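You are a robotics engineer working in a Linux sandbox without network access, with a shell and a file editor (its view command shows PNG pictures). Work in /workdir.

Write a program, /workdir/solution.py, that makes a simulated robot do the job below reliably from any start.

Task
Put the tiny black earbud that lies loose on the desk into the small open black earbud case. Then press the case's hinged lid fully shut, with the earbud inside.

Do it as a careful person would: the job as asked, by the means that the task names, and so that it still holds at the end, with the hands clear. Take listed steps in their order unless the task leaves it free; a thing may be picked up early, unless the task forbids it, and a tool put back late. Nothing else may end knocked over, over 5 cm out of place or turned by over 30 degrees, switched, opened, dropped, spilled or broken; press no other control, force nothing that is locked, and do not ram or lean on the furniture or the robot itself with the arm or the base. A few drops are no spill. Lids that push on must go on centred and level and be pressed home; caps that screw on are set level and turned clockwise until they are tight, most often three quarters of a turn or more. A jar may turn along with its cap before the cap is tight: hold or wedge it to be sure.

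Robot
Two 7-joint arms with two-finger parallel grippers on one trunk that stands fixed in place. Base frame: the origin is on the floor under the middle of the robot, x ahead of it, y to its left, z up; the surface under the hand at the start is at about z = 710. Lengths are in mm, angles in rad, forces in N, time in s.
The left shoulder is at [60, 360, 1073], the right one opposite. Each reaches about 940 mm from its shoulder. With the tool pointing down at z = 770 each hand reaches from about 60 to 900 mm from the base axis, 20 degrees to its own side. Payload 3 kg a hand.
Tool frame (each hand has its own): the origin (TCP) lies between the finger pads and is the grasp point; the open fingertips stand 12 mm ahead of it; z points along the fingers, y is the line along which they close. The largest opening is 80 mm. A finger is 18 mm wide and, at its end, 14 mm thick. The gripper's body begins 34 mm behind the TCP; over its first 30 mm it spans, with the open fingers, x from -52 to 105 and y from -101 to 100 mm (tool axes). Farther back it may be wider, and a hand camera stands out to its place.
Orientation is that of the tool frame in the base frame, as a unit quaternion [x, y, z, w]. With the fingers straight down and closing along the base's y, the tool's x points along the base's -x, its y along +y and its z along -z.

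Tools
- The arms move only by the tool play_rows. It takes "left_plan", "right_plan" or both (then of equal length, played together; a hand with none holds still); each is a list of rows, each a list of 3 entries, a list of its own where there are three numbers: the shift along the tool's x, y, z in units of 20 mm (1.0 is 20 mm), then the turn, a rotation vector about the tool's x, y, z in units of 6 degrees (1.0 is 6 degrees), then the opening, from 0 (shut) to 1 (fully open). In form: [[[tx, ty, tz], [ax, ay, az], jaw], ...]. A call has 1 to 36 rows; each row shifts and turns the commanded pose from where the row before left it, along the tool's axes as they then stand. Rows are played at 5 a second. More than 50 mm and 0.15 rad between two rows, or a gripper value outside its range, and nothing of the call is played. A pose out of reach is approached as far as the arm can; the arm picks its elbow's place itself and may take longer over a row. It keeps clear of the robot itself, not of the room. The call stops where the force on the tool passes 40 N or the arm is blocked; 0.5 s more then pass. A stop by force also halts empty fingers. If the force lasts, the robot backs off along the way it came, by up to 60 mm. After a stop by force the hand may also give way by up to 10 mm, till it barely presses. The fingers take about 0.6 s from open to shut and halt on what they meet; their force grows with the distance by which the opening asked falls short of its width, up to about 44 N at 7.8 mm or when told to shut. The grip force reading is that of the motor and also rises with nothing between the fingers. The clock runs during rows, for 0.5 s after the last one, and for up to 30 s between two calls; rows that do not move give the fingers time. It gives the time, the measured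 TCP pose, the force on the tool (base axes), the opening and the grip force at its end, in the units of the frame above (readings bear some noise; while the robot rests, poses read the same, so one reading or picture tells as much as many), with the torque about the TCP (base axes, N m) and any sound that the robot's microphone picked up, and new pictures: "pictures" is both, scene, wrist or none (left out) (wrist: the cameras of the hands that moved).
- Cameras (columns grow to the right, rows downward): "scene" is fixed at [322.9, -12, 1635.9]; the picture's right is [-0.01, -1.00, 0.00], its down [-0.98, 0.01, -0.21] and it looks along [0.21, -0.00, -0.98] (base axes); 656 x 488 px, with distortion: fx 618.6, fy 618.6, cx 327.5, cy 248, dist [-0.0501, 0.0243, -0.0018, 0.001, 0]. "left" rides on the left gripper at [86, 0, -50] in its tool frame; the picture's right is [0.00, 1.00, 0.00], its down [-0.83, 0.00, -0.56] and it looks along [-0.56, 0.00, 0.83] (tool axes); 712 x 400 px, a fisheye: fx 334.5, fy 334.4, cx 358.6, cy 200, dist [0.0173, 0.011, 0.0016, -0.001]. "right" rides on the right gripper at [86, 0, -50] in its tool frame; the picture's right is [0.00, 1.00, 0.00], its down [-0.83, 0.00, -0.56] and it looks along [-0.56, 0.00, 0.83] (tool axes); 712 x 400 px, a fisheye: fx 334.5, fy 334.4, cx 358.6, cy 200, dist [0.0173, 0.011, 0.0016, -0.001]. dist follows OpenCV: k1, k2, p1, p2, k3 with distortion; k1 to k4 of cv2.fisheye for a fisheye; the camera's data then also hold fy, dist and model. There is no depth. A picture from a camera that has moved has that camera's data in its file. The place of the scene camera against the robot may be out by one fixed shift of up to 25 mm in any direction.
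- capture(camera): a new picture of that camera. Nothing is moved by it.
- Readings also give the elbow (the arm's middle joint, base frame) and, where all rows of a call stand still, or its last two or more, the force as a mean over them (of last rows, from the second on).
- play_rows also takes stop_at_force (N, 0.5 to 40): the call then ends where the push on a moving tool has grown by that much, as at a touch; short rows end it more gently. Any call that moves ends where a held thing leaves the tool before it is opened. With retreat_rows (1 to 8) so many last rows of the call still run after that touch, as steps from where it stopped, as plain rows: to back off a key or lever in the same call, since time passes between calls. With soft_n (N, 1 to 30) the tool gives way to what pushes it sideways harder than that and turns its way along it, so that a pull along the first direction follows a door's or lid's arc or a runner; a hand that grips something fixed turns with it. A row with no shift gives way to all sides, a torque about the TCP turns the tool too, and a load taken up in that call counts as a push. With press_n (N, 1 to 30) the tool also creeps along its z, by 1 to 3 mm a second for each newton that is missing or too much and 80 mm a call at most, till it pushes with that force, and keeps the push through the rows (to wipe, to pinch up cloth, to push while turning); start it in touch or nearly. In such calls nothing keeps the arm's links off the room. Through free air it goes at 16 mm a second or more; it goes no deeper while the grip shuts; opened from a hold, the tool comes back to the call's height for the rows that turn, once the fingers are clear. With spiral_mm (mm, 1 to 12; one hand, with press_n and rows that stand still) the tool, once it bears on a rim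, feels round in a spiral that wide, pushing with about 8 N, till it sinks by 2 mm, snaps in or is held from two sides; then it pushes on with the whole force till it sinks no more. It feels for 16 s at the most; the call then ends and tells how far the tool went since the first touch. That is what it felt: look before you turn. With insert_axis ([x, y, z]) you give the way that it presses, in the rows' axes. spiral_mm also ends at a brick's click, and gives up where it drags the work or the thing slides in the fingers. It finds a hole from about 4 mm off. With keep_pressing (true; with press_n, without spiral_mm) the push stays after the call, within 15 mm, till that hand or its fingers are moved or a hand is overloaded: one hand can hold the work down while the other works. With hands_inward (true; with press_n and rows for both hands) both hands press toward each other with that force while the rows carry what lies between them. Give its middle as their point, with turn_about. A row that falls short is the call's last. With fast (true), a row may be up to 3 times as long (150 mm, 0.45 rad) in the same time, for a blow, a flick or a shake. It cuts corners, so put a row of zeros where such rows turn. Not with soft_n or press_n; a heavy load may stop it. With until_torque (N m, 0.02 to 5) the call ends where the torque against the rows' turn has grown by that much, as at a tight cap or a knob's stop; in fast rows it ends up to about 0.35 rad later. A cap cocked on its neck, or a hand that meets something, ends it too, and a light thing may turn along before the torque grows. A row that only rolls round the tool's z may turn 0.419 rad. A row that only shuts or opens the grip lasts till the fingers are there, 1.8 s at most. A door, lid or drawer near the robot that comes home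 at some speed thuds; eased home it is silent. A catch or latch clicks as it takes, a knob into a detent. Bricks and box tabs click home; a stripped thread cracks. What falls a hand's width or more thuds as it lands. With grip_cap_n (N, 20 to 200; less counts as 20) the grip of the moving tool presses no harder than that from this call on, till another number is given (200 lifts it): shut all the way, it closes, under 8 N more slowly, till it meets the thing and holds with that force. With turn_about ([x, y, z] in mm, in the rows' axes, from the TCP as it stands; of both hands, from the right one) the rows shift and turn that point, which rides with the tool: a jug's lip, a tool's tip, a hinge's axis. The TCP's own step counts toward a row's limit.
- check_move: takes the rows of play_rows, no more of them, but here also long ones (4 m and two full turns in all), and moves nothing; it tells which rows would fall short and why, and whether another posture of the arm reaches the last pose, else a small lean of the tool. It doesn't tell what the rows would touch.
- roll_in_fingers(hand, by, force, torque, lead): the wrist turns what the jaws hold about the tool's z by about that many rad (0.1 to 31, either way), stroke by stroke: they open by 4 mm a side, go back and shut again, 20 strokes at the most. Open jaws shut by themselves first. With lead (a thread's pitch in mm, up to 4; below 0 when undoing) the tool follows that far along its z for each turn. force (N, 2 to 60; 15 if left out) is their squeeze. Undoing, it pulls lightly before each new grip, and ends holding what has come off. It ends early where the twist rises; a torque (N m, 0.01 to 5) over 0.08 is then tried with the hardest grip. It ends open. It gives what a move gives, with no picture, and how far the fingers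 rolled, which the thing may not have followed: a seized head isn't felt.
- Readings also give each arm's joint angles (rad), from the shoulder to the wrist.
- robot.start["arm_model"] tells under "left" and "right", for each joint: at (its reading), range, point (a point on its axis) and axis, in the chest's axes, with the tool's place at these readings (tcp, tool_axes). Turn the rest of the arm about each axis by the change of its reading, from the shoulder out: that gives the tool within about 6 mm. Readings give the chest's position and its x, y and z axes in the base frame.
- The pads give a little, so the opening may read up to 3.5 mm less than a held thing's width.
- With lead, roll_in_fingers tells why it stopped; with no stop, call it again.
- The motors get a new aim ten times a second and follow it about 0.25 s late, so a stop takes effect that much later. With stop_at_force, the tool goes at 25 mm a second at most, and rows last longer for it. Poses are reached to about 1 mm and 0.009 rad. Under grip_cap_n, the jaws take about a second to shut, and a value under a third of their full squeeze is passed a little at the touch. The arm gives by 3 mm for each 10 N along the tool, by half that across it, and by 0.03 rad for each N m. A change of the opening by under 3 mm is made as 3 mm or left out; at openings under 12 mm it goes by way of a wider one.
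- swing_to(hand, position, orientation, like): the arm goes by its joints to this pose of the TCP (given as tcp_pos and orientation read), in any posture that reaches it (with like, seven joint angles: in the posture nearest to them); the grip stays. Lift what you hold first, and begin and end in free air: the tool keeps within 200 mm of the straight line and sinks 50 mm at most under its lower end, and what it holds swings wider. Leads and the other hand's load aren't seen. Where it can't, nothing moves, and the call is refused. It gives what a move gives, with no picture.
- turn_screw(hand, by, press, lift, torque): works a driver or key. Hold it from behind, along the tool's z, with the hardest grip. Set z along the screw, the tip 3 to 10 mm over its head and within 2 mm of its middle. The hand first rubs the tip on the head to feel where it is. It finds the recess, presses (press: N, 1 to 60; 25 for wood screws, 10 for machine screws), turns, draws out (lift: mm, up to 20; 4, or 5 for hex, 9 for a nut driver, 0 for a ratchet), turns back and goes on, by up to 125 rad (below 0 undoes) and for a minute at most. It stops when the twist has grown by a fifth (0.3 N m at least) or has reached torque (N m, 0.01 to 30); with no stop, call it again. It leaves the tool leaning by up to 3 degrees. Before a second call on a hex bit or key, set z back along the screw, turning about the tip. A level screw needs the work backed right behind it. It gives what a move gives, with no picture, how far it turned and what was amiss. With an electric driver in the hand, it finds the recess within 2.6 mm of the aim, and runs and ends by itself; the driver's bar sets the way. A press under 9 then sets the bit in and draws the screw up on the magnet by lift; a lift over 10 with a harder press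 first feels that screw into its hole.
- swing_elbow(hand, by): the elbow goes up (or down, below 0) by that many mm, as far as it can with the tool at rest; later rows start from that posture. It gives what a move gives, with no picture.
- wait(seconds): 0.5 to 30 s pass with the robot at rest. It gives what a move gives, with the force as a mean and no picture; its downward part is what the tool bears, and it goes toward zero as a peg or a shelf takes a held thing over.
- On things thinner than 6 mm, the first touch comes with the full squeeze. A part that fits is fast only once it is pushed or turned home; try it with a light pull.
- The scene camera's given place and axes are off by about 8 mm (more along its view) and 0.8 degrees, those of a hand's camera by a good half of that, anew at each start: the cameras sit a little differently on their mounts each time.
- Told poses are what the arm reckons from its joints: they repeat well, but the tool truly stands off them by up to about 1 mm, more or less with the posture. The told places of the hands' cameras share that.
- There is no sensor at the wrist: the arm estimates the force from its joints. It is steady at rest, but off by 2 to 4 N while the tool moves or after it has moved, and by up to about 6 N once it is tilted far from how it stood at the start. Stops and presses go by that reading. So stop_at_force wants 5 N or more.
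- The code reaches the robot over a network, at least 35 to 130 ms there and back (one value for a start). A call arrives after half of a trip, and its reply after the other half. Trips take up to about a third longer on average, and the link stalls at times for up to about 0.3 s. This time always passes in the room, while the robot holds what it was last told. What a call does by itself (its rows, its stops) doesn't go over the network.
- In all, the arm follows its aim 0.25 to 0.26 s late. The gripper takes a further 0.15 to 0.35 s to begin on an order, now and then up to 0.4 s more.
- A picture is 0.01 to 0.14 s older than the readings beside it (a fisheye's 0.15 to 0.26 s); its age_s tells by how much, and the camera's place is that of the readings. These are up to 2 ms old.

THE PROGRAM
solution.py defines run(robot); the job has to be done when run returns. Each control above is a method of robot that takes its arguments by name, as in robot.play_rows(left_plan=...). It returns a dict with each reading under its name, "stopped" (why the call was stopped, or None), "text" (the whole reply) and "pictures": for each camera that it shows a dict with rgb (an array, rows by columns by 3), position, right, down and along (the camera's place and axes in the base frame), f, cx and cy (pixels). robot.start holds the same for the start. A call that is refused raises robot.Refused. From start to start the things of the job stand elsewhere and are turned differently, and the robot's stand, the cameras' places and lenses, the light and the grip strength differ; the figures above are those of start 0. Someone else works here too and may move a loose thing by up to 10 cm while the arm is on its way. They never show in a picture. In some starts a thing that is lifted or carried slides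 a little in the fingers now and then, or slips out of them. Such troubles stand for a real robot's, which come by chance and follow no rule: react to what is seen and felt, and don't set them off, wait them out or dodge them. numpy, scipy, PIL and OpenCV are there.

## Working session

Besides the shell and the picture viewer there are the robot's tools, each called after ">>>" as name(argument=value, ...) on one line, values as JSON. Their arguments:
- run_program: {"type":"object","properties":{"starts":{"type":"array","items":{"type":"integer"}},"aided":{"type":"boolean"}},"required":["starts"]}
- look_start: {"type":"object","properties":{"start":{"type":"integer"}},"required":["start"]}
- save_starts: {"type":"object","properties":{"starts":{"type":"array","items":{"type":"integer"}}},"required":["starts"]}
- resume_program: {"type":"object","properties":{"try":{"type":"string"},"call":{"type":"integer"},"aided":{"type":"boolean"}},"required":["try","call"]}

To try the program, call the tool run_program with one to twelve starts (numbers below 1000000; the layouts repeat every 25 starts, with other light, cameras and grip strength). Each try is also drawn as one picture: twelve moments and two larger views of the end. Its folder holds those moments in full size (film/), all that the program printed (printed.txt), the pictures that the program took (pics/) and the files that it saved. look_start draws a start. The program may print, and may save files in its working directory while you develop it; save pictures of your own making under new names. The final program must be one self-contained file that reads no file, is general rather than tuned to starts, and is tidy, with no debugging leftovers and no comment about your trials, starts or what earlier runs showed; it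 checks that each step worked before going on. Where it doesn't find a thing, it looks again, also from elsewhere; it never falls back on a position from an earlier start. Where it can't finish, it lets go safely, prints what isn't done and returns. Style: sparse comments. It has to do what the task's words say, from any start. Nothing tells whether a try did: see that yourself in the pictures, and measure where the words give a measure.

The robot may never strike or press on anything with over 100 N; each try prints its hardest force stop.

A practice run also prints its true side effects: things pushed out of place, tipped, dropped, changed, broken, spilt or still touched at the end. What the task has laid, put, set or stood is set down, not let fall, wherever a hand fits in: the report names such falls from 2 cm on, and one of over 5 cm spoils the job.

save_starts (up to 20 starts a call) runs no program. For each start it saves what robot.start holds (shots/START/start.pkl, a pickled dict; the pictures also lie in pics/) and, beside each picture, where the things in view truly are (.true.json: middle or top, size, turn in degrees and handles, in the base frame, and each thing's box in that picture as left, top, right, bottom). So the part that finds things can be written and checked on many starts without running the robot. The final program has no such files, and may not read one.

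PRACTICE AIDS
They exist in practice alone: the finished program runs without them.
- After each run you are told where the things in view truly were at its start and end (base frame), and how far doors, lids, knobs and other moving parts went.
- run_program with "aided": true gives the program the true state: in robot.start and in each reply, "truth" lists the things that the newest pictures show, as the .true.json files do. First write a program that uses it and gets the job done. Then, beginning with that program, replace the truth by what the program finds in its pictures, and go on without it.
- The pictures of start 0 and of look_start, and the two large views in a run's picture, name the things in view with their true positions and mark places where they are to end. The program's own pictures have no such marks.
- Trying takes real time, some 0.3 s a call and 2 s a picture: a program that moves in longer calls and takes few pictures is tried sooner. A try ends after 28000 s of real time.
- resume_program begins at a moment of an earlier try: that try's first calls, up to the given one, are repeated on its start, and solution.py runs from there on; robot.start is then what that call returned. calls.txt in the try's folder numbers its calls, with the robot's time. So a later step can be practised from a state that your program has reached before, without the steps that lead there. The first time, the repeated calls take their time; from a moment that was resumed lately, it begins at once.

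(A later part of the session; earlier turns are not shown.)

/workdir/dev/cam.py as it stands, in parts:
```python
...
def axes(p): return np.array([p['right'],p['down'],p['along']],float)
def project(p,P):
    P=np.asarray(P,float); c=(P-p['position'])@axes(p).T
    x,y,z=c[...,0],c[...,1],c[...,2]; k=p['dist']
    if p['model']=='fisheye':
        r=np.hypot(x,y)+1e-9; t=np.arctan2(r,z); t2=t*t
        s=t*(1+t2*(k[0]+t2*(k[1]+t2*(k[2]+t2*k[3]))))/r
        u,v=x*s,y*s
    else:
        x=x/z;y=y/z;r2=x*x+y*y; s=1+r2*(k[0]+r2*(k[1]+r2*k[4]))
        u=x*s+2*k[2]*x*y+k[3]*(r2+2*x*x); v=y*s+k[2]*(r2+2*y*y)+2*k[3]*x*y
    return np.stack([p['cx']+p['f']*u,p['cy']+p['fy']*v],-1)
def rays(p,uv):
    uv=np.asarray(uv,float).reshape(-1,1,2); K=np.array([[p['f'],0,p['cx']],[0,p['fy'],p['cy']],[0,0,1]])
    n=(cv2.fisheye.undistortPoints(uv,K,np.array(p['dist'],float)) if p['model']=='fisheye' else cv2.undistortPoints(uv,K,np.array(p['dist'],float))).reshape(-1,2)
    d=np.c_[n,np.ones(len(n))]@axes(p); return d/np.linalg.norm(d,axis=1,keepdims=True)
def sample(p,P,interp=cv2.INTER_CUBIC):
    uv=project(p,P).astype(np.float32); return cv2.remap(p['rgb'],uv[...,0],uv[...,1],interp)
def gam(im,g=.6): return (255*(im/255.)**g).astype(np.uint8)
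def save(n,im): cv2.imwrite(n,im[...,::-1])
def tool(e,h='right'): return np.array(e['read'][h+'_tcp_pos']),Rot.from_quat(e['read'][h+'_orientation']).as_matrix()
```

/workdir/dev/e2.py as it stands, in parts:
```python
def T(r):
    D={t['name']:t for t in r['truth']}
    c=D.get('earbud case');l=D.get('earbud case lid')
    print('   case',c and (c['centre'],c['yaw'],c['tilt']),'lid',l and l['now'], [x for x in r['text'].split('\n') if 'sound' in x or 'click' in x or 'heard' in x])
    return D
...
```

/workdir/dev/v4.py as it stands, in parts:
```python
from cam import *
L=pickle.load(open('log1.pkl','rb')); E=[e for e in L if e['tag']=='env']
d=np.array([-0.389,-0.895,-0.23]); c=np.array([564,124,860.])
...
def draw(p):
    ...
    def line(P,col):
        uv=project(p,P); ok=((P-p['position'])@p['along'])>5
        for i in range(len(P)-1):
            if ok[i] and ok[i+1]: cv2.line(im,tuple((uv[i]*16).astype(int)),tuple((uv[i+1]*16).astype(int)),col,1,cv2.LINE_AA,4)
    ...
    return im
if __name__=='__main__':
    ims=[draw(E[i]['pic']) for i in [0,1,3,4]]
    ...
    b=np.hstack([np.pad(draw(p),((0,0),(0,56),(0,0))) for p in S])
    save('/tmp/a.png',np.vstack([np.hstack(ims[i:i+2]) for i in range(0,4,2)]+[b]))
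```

```bash
cd /workdir/dev; cp ../runs/005_start24/log.pkl log2.pkl; cat > fit0.py <<'E'
from cam import *
from scipy.optimize import least_squares
from scipy import ndimage as ndi
def unit(v): v=np.asarray(v,float); return v/np.linalg.norm(v,axis=-1,keepdims=True)
def ring(L,W,r,n=7):
    t=np.linspace(0,np.pi/2,n); o=[]
    for k,(sx,sy) in enumerate([(1,1),(-1,1),(-1,-1),(1,-1)]):
        a=t+k*np.pi/2; o.append(np.c_[sx*(L/2-r)+r*np.cos(a),sy*(W/2-r)+r*np.sin(a)])
    return np.vstack(o)
def slab(L,W,r,levels): return np.vstack([np.c_[ring(L-2*i,W-2*i,r-i),np.full(28,z)] for z,i in levels])
def ball(r,n=120):
    i=np.arange(n)+.5; z=1-2*i/n; a=i*2.39996; s=np.sqrt(1-z*z); return r*np.c_[s*np.cos(a),s*np.sin(a),z]
def place(P,x,y,yaw,z=710): return Rot.from_euler('z',yaw,degrees=True).apply(P)+[x,y,z]
def corrected(e,c,h='right'):
    p=dict(e['pic']); _,R=tool(e,h); A=Rot.from_rotvec(R@np.radians(c[3:])).as_matrix()
    p['position']=p['position']+R@c[:3]
    for k in('right','down','along'): p[k]=A@p[k]
    return p
def outline(p,parts,step):
    o=p['position']; allp=np.vstack(parts); d=allp.mean(0)-o; D=np.linalg.norm(d); d/=D
    e1=unit(np.cross(d,p['down'])); E=np.array([e1,np.cross(d,e1)])
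    flat=lambda P:((P-o)@E.T/((P-o)@d)[:,None]*D).astype(np.float32)
    Q=[flat(P) for P in parts]; H=[cv2.convexHull(q,returnPoints=False)[:,0] for q in Q]
    I,J,W,N=[],[],[],[]; base=0
    for k,(q,h) in enumerate(zip(Q,H)):
        a,b=h,np.roll(h,-1); seg=q[b]-q[a]; l=np.linalg.norm(seg,axis=1)+1e-9; cum=np.r_[0,np.cumsum(l)]
        s=np.arange(0,cum[-1],step); i=np.searchsorted(cum,s,'right')-1; w=(s-cum[i])/l[i]
        pt=q[a[i]]+w[:,None]*seg[i]; n=np.c_[seg[i,1],-seg[i,0]]/l[i,None]
        n*=np.sign(((pt-q.mean(0))*n).sum(1))[:,None]
        ok=np.ones(len(s),bool)
        for m in range(len(parts)):
            if m!=k: ok&=np.array([cv2.pointPolygonTest(Q[m][H[m]],(float(x),float(y)),True)<-step for x,y in pt])
        I+=list(base+a[i][ok]);J+=list(base+b[i][ok]);W+=list(w[ok]);N+=list(n[ok]@E); base+=len(q)
    return np.array(I),np.array(J),np.array(W)[:,None],np.array(N)
def grey(p): return cv2.GaussianBlur(p['rgb'].astype(np.float32)[...,:2].mean(2),(0,0),.6)
def edges(p,X,N,reach,pol=1):
    uv=project(p,X); n=unit(project(p,X+N*.1)-uv); t=np.arange(-reach-1,reach+1.01,.25)
    S=uv[:,None]+t[None,:,None]*n[:,None]
    g=ndi.map_coordinates(grey(p),[S[...,1],S[...,0]],order=3,cval=np.nan)
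    G=(g[:,8:]-g[:,:-8]); G=np.abs(G) if pol==0 else G*pol
    ok=np.isfinite(G).all(1); G=np.nan_to_num(G); k=G.argmax(1); r=np.arange(len(k))
    ok&=(k>0)&(k<G.shape[1]-1)&(G[r,k]>6)
    return uv+t[4:-4][k][:,None]*n,n,ok
def fit(E,models,x0,sig,reaches=(12,8,5,3,2,2),step=1.5):
    keys=list(x0); x=np.array([x0[k] for k in keys],float); s=np.array([sig.get(k,1e-3) for k in keys]); xi=x.copy()
    cam=lambda d:np.array([d[k] for k in('cx','cy','cz','rx','ry','rz')])
    for reach in reaches:
        d=dict(zip(keys,x)); obs=[]
        for ei,e in enumerate(E):
            p=corrected(e,cam(d))
            for m,(f,pol,views) in enumerate(models):
                if views is not None and ei not in views: continue
                parts=f(d); P=np.vstack(parts)
                if ((P-p['position'])@p['along']).min()<5: continue
                I,J,W,N=outline(p,parts,step); X=P[I]*(1-W)+P[J]*W
                t,n,ok=edges(p,X,N,reach,pol); ok&=~((t[:,1]>285)&(abs(t[:,0]-358)>105))
                obs.append((ei,m,I[ok],J[ok],W[ok],t[ok],n[ok]))
        def res(x):
            d=dict(zip(keys,x)); Ps=[np.vstack(f(d)) for f,_,_ in models]; cs=[corrected(e,cam(d)) for e in E]
            return np.concatenate([((project(cs[ei],Ps[m][I]*(1-W)+Ps[m][J]*W)-t)*n).sum(1) for ei,m,I,J,W,t,n in obs]+[(x-xi)/s*.5])
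        r=least_squares(res,x,loss='soft_l1',f_scale=max(.4,reach/6),x_scale=s,max_nfev=15); x=r.x
        print(reach,len(r.fun),np.median(abs(r.fun)).round(2))
    return dict(zip(keys,x))
def show(p,parts,w,out=300):
    P=np.vstack(parts); c=(P.min(0)+P.max(0))/2; o=p['position']
    d=c-o; D=np.linalg.norm(d); d/=D; r=unit(np.cross(d,[0,0,1.])); u=np.cross(d,r)
    a,b=np.meshgrid(np.linspace(-w,w,out),np.linspace(-w,w,out))
    im=gam(sample(p,c+a[...,None]*r+b[...,None]*u),.5).copy()
    I,J,W,N=outline(p,parts,w/25); X=P[I]*(1-W)+P[J]*W
    q=(X-o)@np.array([r,u]).T/((X-o)@d)[:,None]*D
    for x,y in (q+w)/(2*w)*(out-1): cv2.circle(im,(int(x*16),int(y*16)),12,(0,255,0),-1,cv2.LINE_AA,4)
    return im
def case(d):
    body=slab(d['L'],d['W'],d['r'],[(0,d['b0']),(d['b1'],0),(d['H']-d['t1'],0),(d['H'],d['t0'])])
    lid=slab(d['L'],d['W'],d['r'],[(d['g'],d['l0']),(d['g']+1,0),(d['T']-d['c1'],0),(d['T'],d['c0'])])
    lid=Rot.from_euler('x',-d['lid'],degrees=True).apply(lid-[0,d['hv'],0])+[0,d['hv'],d['hz']]
    return [place(P,d['x'],d['y'],d['yaw']) for P in(body,lid)]
def bud(d):
    body=slab(d['bL'],d['bW'],d['br'],[(0,d['bi']),(d['bc'],0),(d['bH']-d['bc2'],0),(d['bH'],d['bi2'])])
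    return [place(P,d['bx'],d['by'],d['byaw']) for P in(body,ball(d['tr'])+[d['tx'],d['ty'],d['tz']])]
if __name__=='__main__':
    L=pickle.load(open('log1.pkl','rb')); E=[e for e in L if e['tag']=='env']
    x0=dict(cx=0,cy=0,cz=0,rx=0,ry=0,rz=0,x=559,y=-15,yaw=133,lid=100,L=66,W=36,r=13,H=20,b0=1.5,b1=2,t0=.5,t1=1,g=.5,l0=.5,T=12,c0=2.5,c1=4,hv=18,hz=20,
      bx=641,by=-9,byaw=-13,bL=16,bW=14,br=5,bi=1.5,bc=2,bH=10,bc2=2,bi2=1.5,tr=3.2,tx=6,ty=4,tz=9)
    sig={k:1. for k in x0}; sig.update(cx=5,cy=5,cz=5,lid=.01,byaw=.01,L=.2,W=.2,H=.05,hz=.05,r=3,x=2,y=2,bx=2,by=2)
    d=fit(E,[(case,1,None),(bud,1,[0,1,2,7,8,9,10,11,12,13])],x0,sig)
    print({k:round(float(v),2) for k,v in d.items()}); pickle.dump(d,open('d1.pkl','wb'))
    c=np.array([d[k] for k in('cx','cy','cz','rx','ry','rz')])
    save('/tmp/a.png',np.vstack([np.hstack([show(corrected(E[i],c),case(d),50) for i in (0,5,9,11)]),np.hstack([show(corrected(E[i],c),bud(d),16) for i in (7,9,11,12)])]))
E
time python3 fit0.py
```

```text
12 2264 0.41
8 2470 0.34
5 2483 0.31
3 2469 0.29
2 2441 0.28
2 2396 0.28
{'cx': 5.03, 'cy': 0.17, 'cz': -6.26, 'rx': 0.07, 'ry': 0.39, 'rz': 0.18, 'x': 558.36, 'y': -15.48, 'yaw': 132.9, 'lid': 100.01, 'L': 65.2, 'W': 35.27, 'r': 14.08, 'H': 20.04, 'b0': 3.06, 'b1': 4.35, 't0': 0.5, 't1': 1.57, 'g': 2.68, 'l0': 1.52, 'T': 12.65, 'c0': 3.14, 'c1': 2.41, 'hv': 17.24, 'hz': 20.0, 'bx': 640.26, 'by': -9.54, 'byaw': -13.0, 'bL': 17.13, 'bW': 14.08, 'br': 5.66, 'bi': 1.38, 'bc': 3.09, 'bH': 10.04, 'bc2': 3.11, 'bi2': 0.9, 'tr': 3.88, 'tx': 5.97, 'ty': 4.13, 'tz': 10.24}
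real	0m5.737s
user	0m9.283s
sys	0m0.136s
```

View /tmp/a.png

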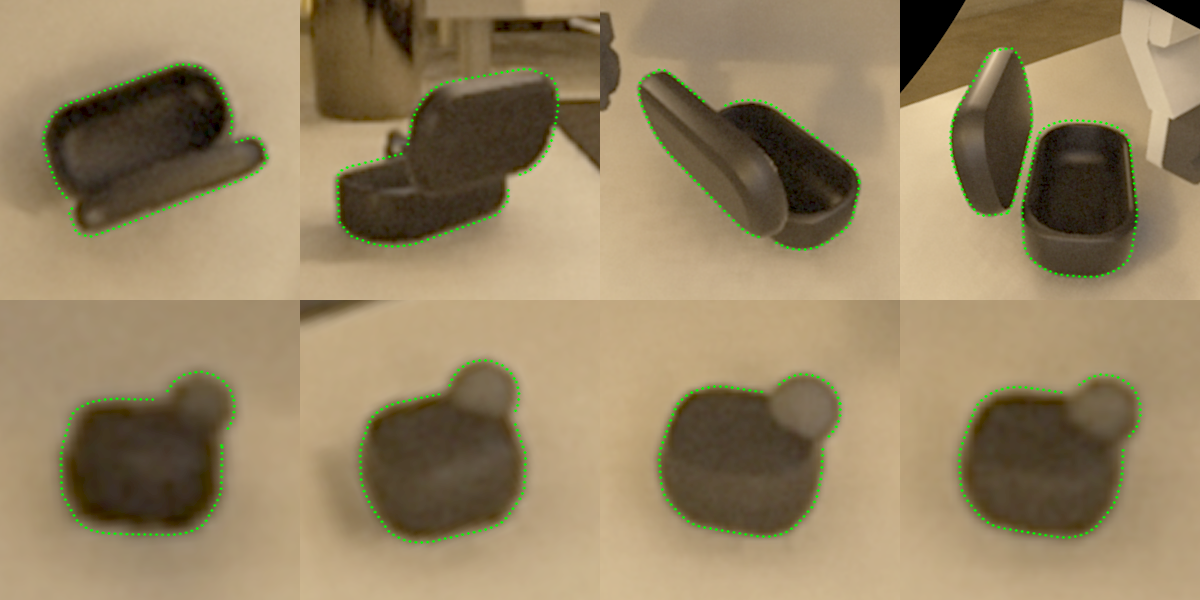

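```bash
cd /workdir/dev; cat > v5.py <<'E'
from fit0 import *
L=pickle.load(open('log1.pkl','rb')); E=[e for e in L if e['tag']=='env']; D={e['tag']:e for e in L}
d=pickle.load(open('d1.pkl','rb')); c=np.array([d[k] for k in('cx','cy','cz','rx','ry','rz')])
def ortho(e,y0,y1,c=c,s=10):
    p=corrected(e,c); t,R=tool(e)
    y,z=np.meshgrid(np.arange(y0,y1,1/s),np.arange(18,-32,-1/s))
    im=gam(sample(p,t+8.75*R[:,0]+y[...,None]*R[:,1]+z[...,None]*R[:,2])).copy()
    for g in range(y0,y1,5):
        cv2.putText(im,str(g),(int((g-y0)*s)-6,10),0,.33,(0,255,0))
        for h in range(15,-32,-5): cv2.circle(im,(int((g-y0)*s),int((18-h)*s)),1,(0,255,0))
    for h in range(15,-32,-5): cv2.putText(im,str(h),(0,int((18-h)*s)+3),0,.33,(0,255,0))
    return im
save('/tmp/a.png',np.vstack([np.hstack([ortho(E[11],-70,-30),ortho(E[11],30,70),ortho(D['shut'],-25,25)]),np.hstack([ortho(E[9],-70,-30),ortho(E[9],30,70),ortho(D['quarter'],-25,25)])]))
for e in E[:6]:
    t,R=tool(e); print(((e['pic']['position']-t)@R).round(2),(axes(e['pic'])@R).round(4).tolist())
E
python3 v5.py
```

```text
[ 85.99  -0.15 -50.89] [[0.0003, 1.0, 0.0003], [-0.8273, 0.0004, -0.5619], [-0.5619, -0.0, 0.8273]]
[ 86.98  -0.55 -50.1 ] [[0.0006, 1.0, 0.0004], [-0.8272, 0.0008, -0.5617], [-0.5617, -0.0, 0.8272]]
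[ 86.9   -0.12 -50.33] [[-0.0, 1.0, 0.0012], [-0.8266, 0.0008, -0.5629], [-0.5629, -0.0008, 0.8266]]
[ 86.9   -0.19 -50.7 ] [[0.0023, 1.0, 0.0005], [-0.8271, 0.0021, -0.5621], [-0.5621, 0.0009, 0.8271]]
[ 86.74  -0.36 -50.85] [[0.0001, 1.0, 0.0004], [-0.827, 0.0003, -0.5623], [-0.5623, -0.0003, 0.827]]
[ 86.63  -0.1  -50.56] [[-0.0006, 1.0, -0.0008], [-0.8267, -0.0009, -0.5627], [-0.5627, 0.0003, 0.8267]]
```

View /tmp/a.png

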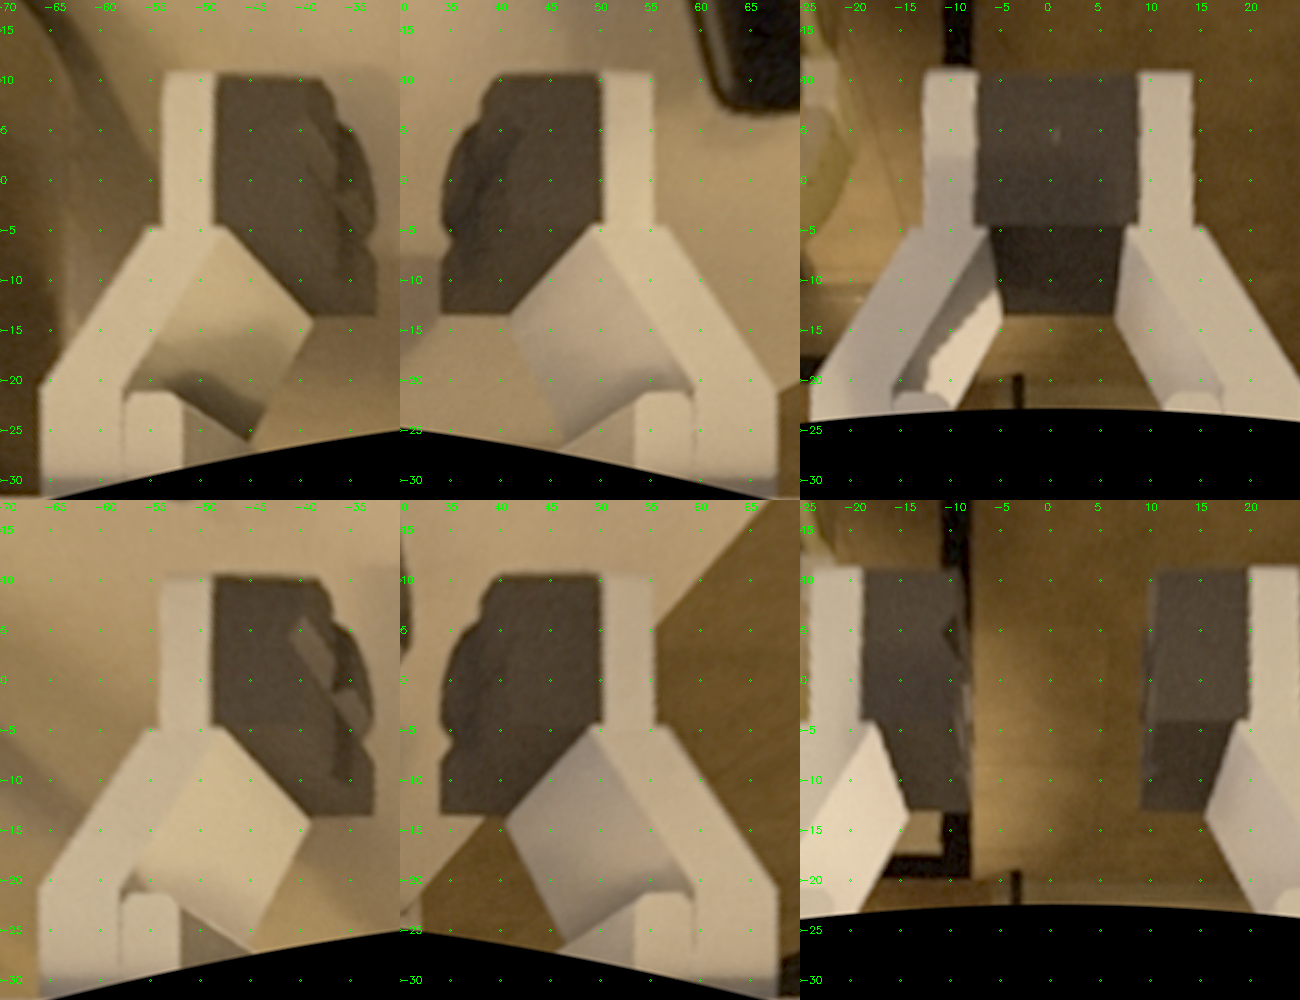

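```bash
cd /workdir/dev; cat > v6.py <<'E'
from fit0 import *
import v4
L=pickle.load(open('log1.pkl','rb')); E=[e for e in L if e['tag']=='env']
d=pickle.load(open('d1.pkl','rb')); cc=np.array([d[k] for k in('cx','cy','cz','rx','ry','rz')])
dd=np.array([-0.389,-0.895,-0.23]); c=np.array([564,124,860.])
v4.CYL=[(c+dd*58,c-dd*62,28,28),(c+dd*68,c+dd*58,19,28),(c-dd*62,c-dd*110,12,12),([607,220,888],[690,259,884],17,17),([475,232,800],[690,259,825],13,13),([475,232,720],[475,232,818],17,17),([690,259,812],[690,259,900],17,17),([761,6,710],[761,6,882],30,41)]
v4.BOX=[([432,195,710],[505,265,728]),([447,-985,710],[778,-90,713]),([815,-925,790],[1135,55,800]),([438,-1000,690],[1140,305,710]),([450,-622,710],[535,-258,731]),([543,-600,710],[665,-280,735])]
ims=[v4.draw(corrected(E[i],cc)) for i in [0,1,2,3,4,6]]
save('/tmp/a.png',np.vstack([np.hstack(ims[i:i+2]) for i in range(0,6,2)]))
E
python3 v6.py
```

```text
(no output)
```

View /tmp/a.png

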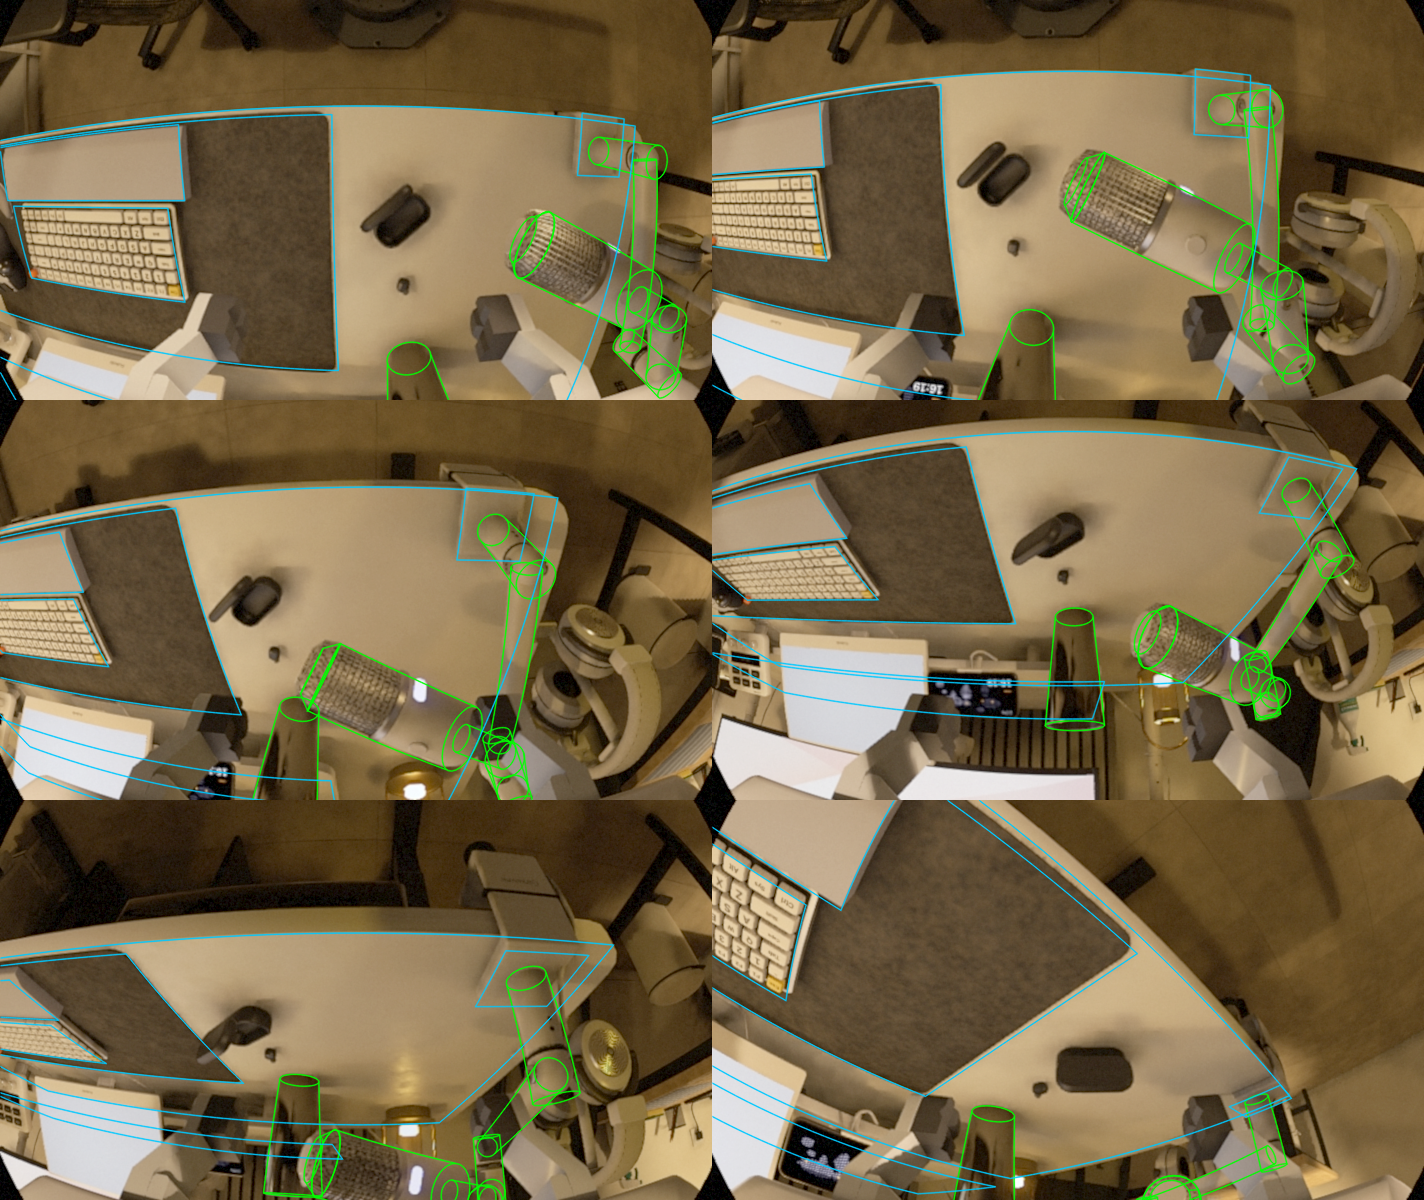

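```bash
cd /workdir/dev; cat > v7.py <<'E'
from fit0 import *
L=pickle.load(open('log1.pkl','rb')); E=[e for e in L if e['tag']=='env']
d=pickle.load(open('d1.pkl','rb')); cc=np.array([d[k] for k in('cx','cy','cz','rx','ry','rz')])
def lathe(c,w,prof,n=32):
    u=unit(np.cross(w,[1,.3,0]));v=np.cross(w,u);t=np.linspace(0,2*np.pi,n,endpoint=False)[:,None]
    return np.vstack([c+s*w+r*(np.cos(t)*u+np.sin(t)*v) for s,r in prof])
def mic(d):
    a,p=np.radians([d['h'],d['p']]); w=np.array([np.cos(a)*np.cos(p),np.sin(a)*np.cos(p),-np.sin(p)])
    return [lathe(np.array([d['mx'],d['my'],d['mz']]),w,[(d['s0'],d['r0']),(d['s1'],d['R']),(d['s2'],d['R']),(d['s3'],d['r3'])])]
def tum(d): return [lathe(np.array([d['ux'],d['uy'],710]),np.array([0,0,1.]),[(0,d['ur0']),(172,d['ur1'])])]
x0={k:d[k] for k in('cx','cy','cz','rx','ry','rz')}; x0.update(mx=564,my=124,mz=860,h=-113.5,p=13.3,s0=74,r0=17,s1=60,R=28,s2=-55,s3=-64,r3=22,ux=761,uy=6,ur0=30,ur1=41)
sig=dict(mx=1,my=1,mz=1,h=.3,p=.3,s0=5,r0=5,s1=5,R=2,s2=3,s3=3,r3=3,ux=1,uy=1,ur0=2,ur1=1)
r=fit(E,[(mic,0,[0,1,2,3,4]),(tum,1,[0,3,4,7])],x0,sig,reaches=(5,4,3,3),step=3)
print({k:round(float(v),1) for k,v in r.items()})
save('/tmp/a.png',np.hstack([show(corrected(E[i],cc),mic(r),90) for i in (0,1,2,3)]))
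def tri(obs):
    A=np.zeros((3,3));b=np.zeros(3)
    for p,uv,off in obs:
        w=rays(p,[uv])[0];M=np.eye(3)-np.outer(w,w);A+=M;b+=M@(p['position']-off)
    return np.linalg.solve(A,b)
S=lambda s:pickle.load(open(f'../shots/{s}/start.pkl','rb'))['pictures']['scene']
print(tri([(S(1),(203,47),0),(S(23),(181,462),0),(corrected(E[3],cc),(382,371),0),(S(4),(621,112),np.array([50,-50,0]))]))
E
python3 v7.py
```

```text
5 840 0.56
4 836 0.52
3 797 0.47
3 801 0.5
{'cx': 5.0, 'cy': 0.2, 'cz': -6.3, 'rx': 0.1, 'ry': 0.4, 'rz': 0.2, 'mx': 563.5, 'my': 124.0, 'mz': 858.6, 'h': -113.1, 'p': 13.5, 's0': 74.2, 'r0': 16.8, 's1': 63.6, 'R': 27.2, 's2': -53.4, 's3': -63.6, 'r3': 25.5, 'ux': 760.1, 'uy': 5.6, 'ur0': 29.2, 'ur1': 39.2}
[917.37063882  47.01979204 944.06479502]
```

View /tmp/a.png

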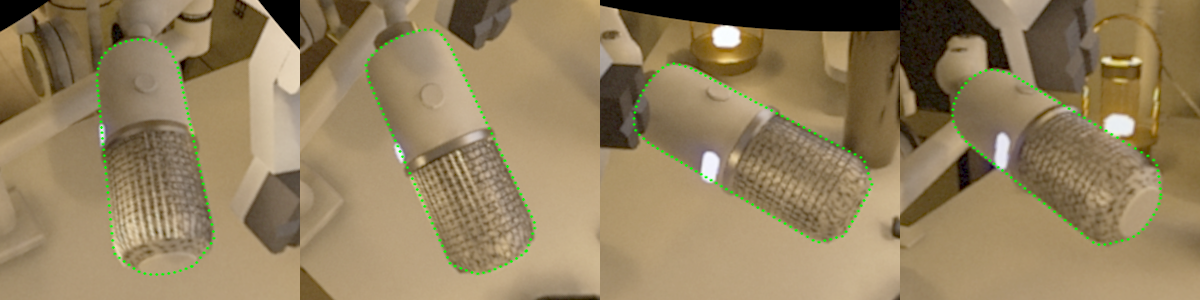

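```bash
cd /workdir/dev; cat > kin0.py <<'E'
import numpy as np,pickle,re
from scipy.spatial.transform import Rotation as Rot
from lib0 import orient
class Arm:
    def __init__(s,start,h):
        m=start['arm_model'][h]; C=np.array(start['chest axes']).T; o=np.array(start['chest position'])
        s.at=np.array(m['at']); s.lim=np.array(m['range']); s.pt=np.array(m['point'])@C.T+o; s.ax=np.array(m['axis'])@C.T
        s.ax/=np.linalg.norm(s.ax,axis=1,keepdims=True); s.tcp=C@m['tcp']+o; s.R=C@np.array(m['tool_axes']).T
    def fk(s,q):
        R=np.eye(3);t=np.zeros(3);P=[];A=[]
        for i in range(7):
            P.append(R@s.pt[i]+t);A.append(R@s.ax[i])
            M=Rot.from_rotvec(s.ax[i]*(q[i]-s.at[i])).as_matrix(); t=t+R@(s.pt[i]-M@s.pt[i]); R=R@M
        return R@s.tcp+t,R@s.R,np.array(P),np.array(A)
    def track(s,q,p1,R1,w=np.ones(7),k=0,q0=None,n=30):
        p0,R0,_,_=s.fk(q); rv=Rot.from_matrix(R0.T@R1).as_rotvec()
        for f in np.r_[np.linspace(0,1,n+1)[1:],1,1]:
            p,R,P,A=s.fk(q); e=np.r_[(p0+(p1-p0)*f-p)/1000,Rot.from_matrix(R0@Rot.from_rotvec(rv*f).as_matrix()@R.T).as_rotvec()]
            J=np.r_[np.cross(A,p-P).T/1000,A.T]; Jp=(w[:,None]*J.T)@np.linalg.inv((J*w)@J.T+1e-6*np.eye(6))
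            q=q+Jp@e
            if k: q=q+(np.eye(7)-Jp@J)@(q0-q)*k
        return q
if __name__=='__main__':
    st=pickle.load(open('../shots/0/start.pkl','rb')); L=pickle.load(open('log1.pkl','rb'))
    a=Arm(st,'right'); q=np.array(st['right_joint angles'])
    for e in L:
        r=e['read']; qq=np.array(r['right_joint angles']); p=np.array(r['right_tcp_pos']); R=Rot.from_quat(r['right_orientation']).as_matrix()
        pf,Rf,P,A=a.fk(qq); qs=a.track(q,p,R)
        print(e['tag'],(pf-p).round(1),round(Rot.from_matrix(Rf.T@R).magnitude(),3),qq,(qs-qq).round(2)); q=qq
    st=pickle.load(open('../shots/24/start.pkl','rb')); L=pickle.load(open('log2.pkl','rb'));a=Arm(st,'right'); q=np.array(st['right_joint angles'])
    r=L[0]['read'];p=np.array(r['right_tcp_pos']); R=Rot.from_quat(r['right_orientation']).as_matrix()
    for pp in ([496.7,-156,900],[496.7,-156,800],p): q=a.track(q,np.array(pp),R)
    print(q.round(2),r['right_joint angles'])
    print(a.lim)
E
python3 kin0.py
```

```text
h0 [ 0.1 -0.2  0.3] 0.001 [ 0.281 -0.124  0.396  2.232  0.056  1.025  0.646] [-0.  0.  0.  0. -0. -0. -0.]
h30 [ 0.2 -0.1  0.9] 0.001 [ 0.311 -0.126  0.365  2.234  0.054  1.025  0.119] [ 0.  0. -0.  0.  0. -0.  0.]
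h60 [-0.2  0.4 -0.3] 0.003 [ 0.342 -0.12   0.337  2.231  0.049  1.026 -0.391] [-0. -0.  0.  0.  0. -0.  0.]
h90 [-0.   0.   0.4] 0.001 [ 0.372 -0.124  0.309  2.236  0.038  1.019 -0.918] [-0. -0.  0.  0.  0. -0.  0.]
h45 [ 0.2 -0.   0. ] 0.001 [ 0.33  -0.119  0.349  2.227  0.045  1.033 -0.133] [-0. -0.  0. -0.  0.  0.  0.]
h-30 [-0.1  0.   0.2] 0.001 [ 0.257 -0.124  0.419  2.229  0.061  1.031  1.162] [-0.  0.  0.  0. -0. -0. -0.]
h-60 [-0.1  1.   0.4] 0.004 [ 0.227 -0.129  0.449  2.234  0.068  1.019  1.686] [-0.  0.  0.  0. -0.  0.  0.]
h-90 [0.4 0.5 0.6] 0.003 [-0.442 -0.253  1.079  2.225  0.257  1.052  2.065] [ 0.64  0.12 -0.6   0.01 -0.19 -0.02  0.14]
h-135 [-0.  -0.5  0. ] 0.002 [-1.25  -1.724  1.051  2.105  1.435  2.093  2.073] [ 0.68  1.39  0.14  0.12 -1.09 -1.02  0.63]
n90 [0.  0.7 0.6] 0.003 [-1.026 -1.002  1.379  1.888  0.967  1.553 -1.398] [-0.29 -0.7  -0.39 -0.04  0.56  0.61  6.11]
n90s [ 0.2 -0.1  0.6] 0.002 [-1.023 -0.998  1.375  1.895  0.97   1.55  -1.4  ] [-0. -0.  0.  0.  0.  0. -0.]
shut [ 0.2 -0.1  0.6] 0.002 [-1.023 -0.998  1.375  1.895  0.97   1.55  -1.4  ] [ 0. -0.  0.  0. -0. -0. -0.]
n90q [-0.2 -0.2  0.2] 0.001 [-1.023 -0.998  1.377  1.894  0.97   1.55  -1.4  ] [-0. -0.  0. -0.  0. -0.  0.]
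quarter [-0.2 -0.2  0.2] 0.001 [-1.023 -0.998  1.377  1.894  0.97   1.55  -1.4  ] [-0. -0.  0. -0.  0. -0.  0.]
env [ 0.3 -0.   0.5] 0.002 [-1.484 -1.145  1.555  1.817  1.101  1.833 -0.15 ] [ 0.   -0.01 -0.01  0.    0.01  0.01 -0.01]
env [-0.3 -0.2  0.2] 0.001 [-1.703 -1.154  1.689  1.325  1.19   1.913  0.147] [-0. -0. -0. -0.  0.  0. -0.]
env [ 0.   0.  -0.6] 0.003 [-1.103 -1.288  1.534  1.883  1.29   1.52   0.166] [-0.  0.  0. -0. -0. -0. -0.]
env [-0.5  0.6 -0. ] 0.002 [-0.614 -1.211  1.562  2.471  1.292  0.862  0.105] [-0.01 -0.31 -0.05 -0.01  0.18  0.27 -0.05]
env [ 0.1 -0.4  0.1] 0.003 [-0.749 -1.293  1.841  2.211  1.356  0.773  0.318] [ 0.01 -0.03 -0.01 -0.    0.02  0.03 -0.01]
env [-0.1  0.   0.1] 0.001 [-0.733 -1.236  2.023  2.423  1.639  0.497  0.065] [ 0.04 -0.08 -0.03  0.    0.03  0.07  0.01]
env [0.4 0.  0.4] 0.001 [-1.049 -1.082  1.71   2.59   1.702  1.014 -1.349] [ 0.   -0.01 -0.    0.    0.01  0.01  0.  ]
env [ 0.2 -0.1  0.5] 0.001 [-1.695 -1.138  1.866  2.056  1.681  1.354 -2.182] [-0.  0.  0.  0. -0. -0. -0.]
env [ 0.5 -0.5  0.8] 0.002 [-1.456 -1.312  1.848  2.009  1.445  1.216 -1.84 ] [ 0.   -0.01 -0.01 -0.    0.01  0.01  0.  ]
env [-0.1 -0.2 -0. ] 0.001 [-1.454 -1.344  1.864  1.946  1.461  1.222 -1.78 ] [-0.    0.01  0.01  0.   -0.01 -0.01  0.  ]
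env [-0.3 -0.   0. ] 0.002 [-1.689 -1.401  1.878  1.623  1.403  1.26  -1.684] [ 0.   -0.01 -0.01 -0.    0.01  0.01 -0.  ]
env [0.5 0.1 0.4] 0.002 [-1.709 -1.442  1.92   1.557  1.433  1.218 -1.651] [ 0. -0. -0.  0.  0.  0. -0.]
env [ 0.7 -0.5  0.6] 0.002 [-1.688 -1.384  1.855  1.686  1.405  1.272 -1.745] [-0.    0.01  0.01  0.   -0.01 -0.01  0.  ]
env [-0.2  0.3  0. ] 0.002 [-1.562 -1.374  1.834  1.878  1.461  1.262 -0.791] [ 0.   -0.01 -0.   -0.    0.    0.01  0.  ]
env [-0.6 -0.4 -0.7] 0.002 [-1.41  -1.363  1.822  2.018  1.482  1.262 -0.241] [-0.  0.  0. -0. -0. -0.  0.]
scene [ 0.1 -0.1  0.2] 0.001 [-1.309 -1.216  1.461  2.314  1.241  1.41  -0.473] [ 0. -0. -0.  0.  0.  0. -0.]
[ 0.43  0.47  0.13  2.22 -0.14  0.46 -0.68] [0.421, 0.475, 0.143, 2.222, -0.152, 0.461, -0.677]
[[-2.86234  2.86234]
 [-1.72788  1.72788]
 [-2.86234  2.86234]
 [ 0.10472  3.03687]
 [-2.86234  2.86234]
 [-0.57596  3.12414]
 [-3.64774  2.07694]]
```

```bash
cd /workdir/dev; cat > v8.py <<'E'
from fit0 import *
from kin0 import Arm
ims=[]
for s in (14,17):
    st=pickle.load(open(f'../shots/{s}/start.pkl','rb')); p=st['pictures']['scene']
    y,x=np.meshgrid(np.arange(500,-500,-2.),np.arange(400,-200,-2.))
    im=gam(sample(p,np.dstack([x,y,x*0+740])),.4).copy()
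    for g in range(-100,400,50): cv2.line(im,(0,(400-g)//2),(500,(400-g)//2),(0,255,0) if g==0 else (0,90,0)); cv2.putText(im,str(g),(0,(400-g)//2),0,.33,(0,255,0))
    ims.append(im)
top=np.hstack(ims); ims=[]
for s in (23,1):
    st=pickle.load(open(f'../shots/{s}/start.pkl','rb')); p=st['pictures']['scene']; im=gam(p['rgb']).copy()
    for h in('left','right'):
        a=Arm(st,h); t,R,P,A=a.fk(np.array(st[h+'_joint angles']))
        S=[(P[4],55),(P[4]+A[5]*78,55),(P[4]+A[5]*80+(P[3]-P[4])*.3,45),(P[4]+(P[3]-P[4])*.55,60),(P[3]+A[3]*45,62),(P[3]-A[3]*45,62),(t-R[:,2]*245,50),(t-R[:,2]*160,45)]
        for c,r in S:
            uv=project(p,c); rr=r*p['f']/np.linalg.norm(c-p['position']); cv2.circle(im,tuple(uv.astype(int)),int(rr),(0,255,0))
    ims.append(cv2.resize(im,(500,372),interpolation=cv2.INTER_AREA))
save('/tmp/a.png',np.vstack([top,np.hstack(ims)]))
E
python3 v8.py
```

```text
(no output)
```

View /tmp/a.png

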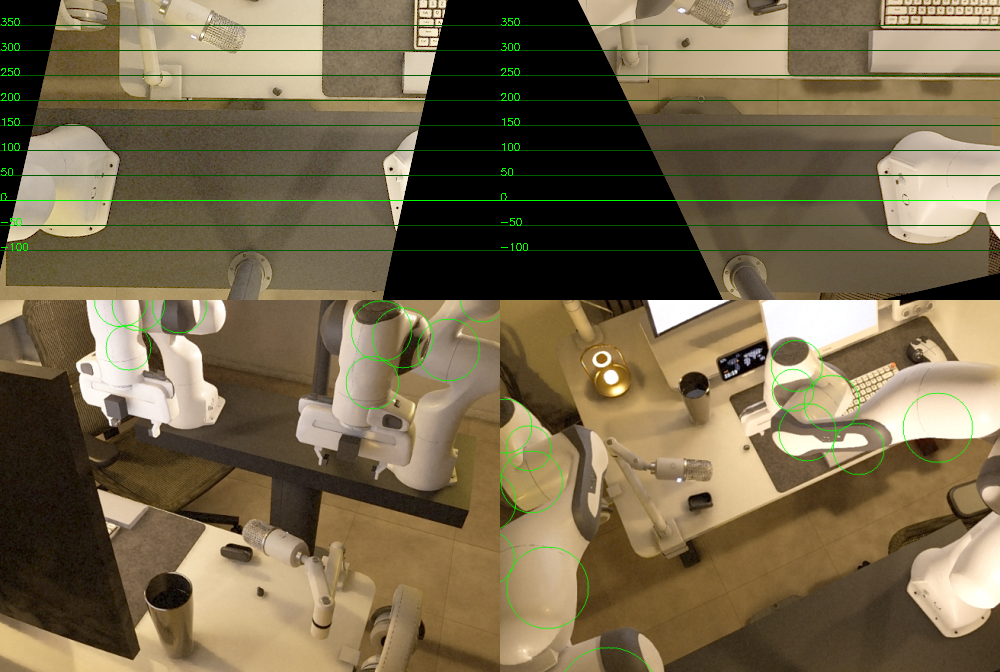

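```bash
cd /workdir/dev; cat > feas.py <<'E'
from fit0 import *
def rot(a):
    a=np.asarray(a,float); return Rot.from_euler('ZYX',a*[1,1,1]+[0,180,0],degrees=True).as_matrix()
def boxpts(lo,hi,step):
    ax=[np.linspace(a,b,max(2,int(np.ceil((b-a)/step))+1)) for a,b in zip(lo,hi)]
    P=np.stack(np.meshgrid(*ax,indexing='ij'),-1).reshape(-1,3)
    return P[((P==lo)|(P==hi)).any(1)]
def circ(r,z,n=16):
    t=np.linspace(0,2*np.pi,n,endpoint=False); return np.c_[r*np.cos(t),r*np.sin(t),np.full(n,z)]
BODY=np.vstack([boxpts([-20,-102,-118],[20,102,-34],22),boxpts([-53,-17,-85],[-30,17,-47],20),boxpts([72,-15,-85],[106,15,-50],18),
 np.linspace([25,0,-103],[75,0,-80],4),boxpts([-22,-92,-160],[22,-45,-118],24)]+[circ(45,z) for z in range(-112,-300,-25)]+[circ(33,-95,8)])
def cyl(P,a,b,r0,r1=None):
    r1=r0 if r1 is None else r1
    a=np.array(a,float);w=np.array(b)-a;l=np.linalg.norm(w);w/=l;d=P-a;s=d@w
    rad=np.sqrt(np.maximum((d*d).sum(-1)-s*s,0))-(r0+(r1-r0)*np.clip(s/l,0,1));e=np.abs(s-l/2)-l/2
    return np.hypot(np.maximum(rad,0),np.maximum(e,0))+np.minimum(np.maximum(rad,e),0)
def box(P,lo,hi):
    q=np.maximum(lo-P,P-hi);return np.linalg.norm(np.maximum(q,0),axis=-1)+np.minimum(q.max(-1),0)
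dd=np.array([-0.385,-0.894,-0.232]); c=np.array([564,124,859.5])
def sdf(P):
    return np.min([cyl(P,c+dd*75,c-dd*65,28.5),cyl(P,c-dd*60,c-dd*130,20),cyl(P,[600,217,888],[700,264,884],19),cyl(P,[475,232,800],[690,259,825],15),
      cyl(P,[475,232,710],[475,232,820],20),cyl(P,[690,259,800],[690,259,905],20),cyl(P,[761,6,710],[761,6,882],31,42),box(P,np.array([425,193,700]),np.array([507,268,730])),
      box(P,np.array([785,-900,700]),np.array([1200,-70,875])),box(P,np.array([805,-900,700]),np.array([1200,60,810])),box(P,np.array([890,-900,930]),np.array([1200,65,1400])),box(P,np.array([445,-700,700]),np.array([670,-255,738])),P[...,2]-710+5],0)
if __name__=='__main__':
    print(len(BODY))
    A=np.array([(y,p,0) for y in range(-80,250,10) for p in range(-30,46,7)]); R=rot(A); B=np.einsum('nij,pj->npi',R,BODY)
    tz=710+1+12*np.cos(np.radians(A[:,1]))+9*abs(np.sin(np.radians(A[:,1])))
    print('pick: best clearance / least tilt with 12 mm'); 
    for x in range(700,440,-25):
        row=[]
        for y in range(150,-80,-25):
            cl=sdf(B+np.c_[np.full(len(A),x),np.full(len(A),y),tz][:,None]).min(1); ok=cl>12
            row.append('%3d/%-3s'%(cl.max(),abs(A[ok,1]).min() if ok.any() else '--'))
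        print(x,' '.join(row))
    A=np.array([(y,p,r) for y in range(-80,250,10) for p in range(-30,46,7) for r in (-24,-16,-8,0,8,16,24)]); R=rot(A); B=np.einsum('nij,pj->npi',R,BODY)
    print('case: best clearance any yaw / worst over case yaws of best aligned')
    for x in range(700,440,-25):
        row=[]
        for y in range(150,-80,-25):
            cl=sdf(B+[x,y,738]).min(1); w=min(cl[(A[:,0]-k)%180==0].max() for k in range(0,180,10))
            row.append('%3d/%-3d'%(cl.max(),w))
        print(x,' '.join(row))
E
time python3 feas.py
```

```text
356
pick: best clearance / least tilt with 12 mm
700  26/2    33/2    30/2    18/9    11/--    5/--    2/--    9/--   15/23   27/2  
675  24/2    25/2    30/2    27/2    19/2    16/12   19/16   23/9    28/2    38/2  
650  21/12   18/5    26/2    20/2    25/2    26/2    28/2    37/2    43/2    51/2  
625  13/23   25/16   25/9    20/9    24/2    25/2    31/2    41/2    51/2    51/2  
600  11/--   11/--   13/23   14/23   19/23   29/9    39/2    45/2    51/2    51/2  
575   1/--    2/--    4/--    6/--   11/--   15/23   29/5    45/2    51/2    51/2  
550  -1/--   -4/--   -6/--   -6/--    2/--   13/23   29/9    41/2    51/2    51/2  
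525  -3/--   -1/--    1/--   -4/--    6/--   18/23   32/5    45/2    51/2    51/2  
500  11/--   11/--   11/--   11/--   11/--   25/12   38/2    49/2    51/2    51/2  
475  22/23   25/16   25/9    23/12   25/12   34/2    42/2    51/2    51/2    51/2  
450  28/5    33/2    37/2    36/2    38/2    43/2    49/2    51/2    51/2    51/2  
case: best clearance any yaw / worst over case yaws of best aligned
700  33/5    30/1    34/-3   24/-7   14/-11  11/-15  13/-16  17/-12  25/-9   35/-3 
675  31/0    26/4    28/0    29/-5   22/-8   21/-9   24/-11  29/-3   35/6    45/11 
650  23/-6   26/-1   26/1    26/-5   24/-5   28/-4   32/-1   43/4    48/13   54/22 
625  18/-9   19/-11  24/-10  25/-4   19/2    28/5    36/15   46/20   52/23   63/33 
600   6/-12  13/-12  16/-11  17/-3   17/-2   31/2    41/13   52/20   62/32   66/43 
575  -1/-13   0/-13   2/-11   8/-3   18/2    26/9    36/14   46/18   57/29   66/41 
550  -1/-14  -5/-16  -4/-12   3/-2   13/1    25/12   36/18   46/23   60/30   66/41 
525  -1/-12   4/-11   4/-10   7/0    16/3    23/18   35/21   51/22   63/28   66/41 
500   7/-11  16/-12  17/-3   18/5    25/13   30/21   39/21   51/23   63/33   66/45 
475  25/-2   26/-3   29/1    29/8    31/17   39/23   48/25   60/28   66/38   66/51 
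450  34/4    39/12   38/13   41/15   43/23   49/25   55/27   64/33   66/44   66/52 
real	1m6.609s
user	1m2.354s
sys	0m4.357s
```

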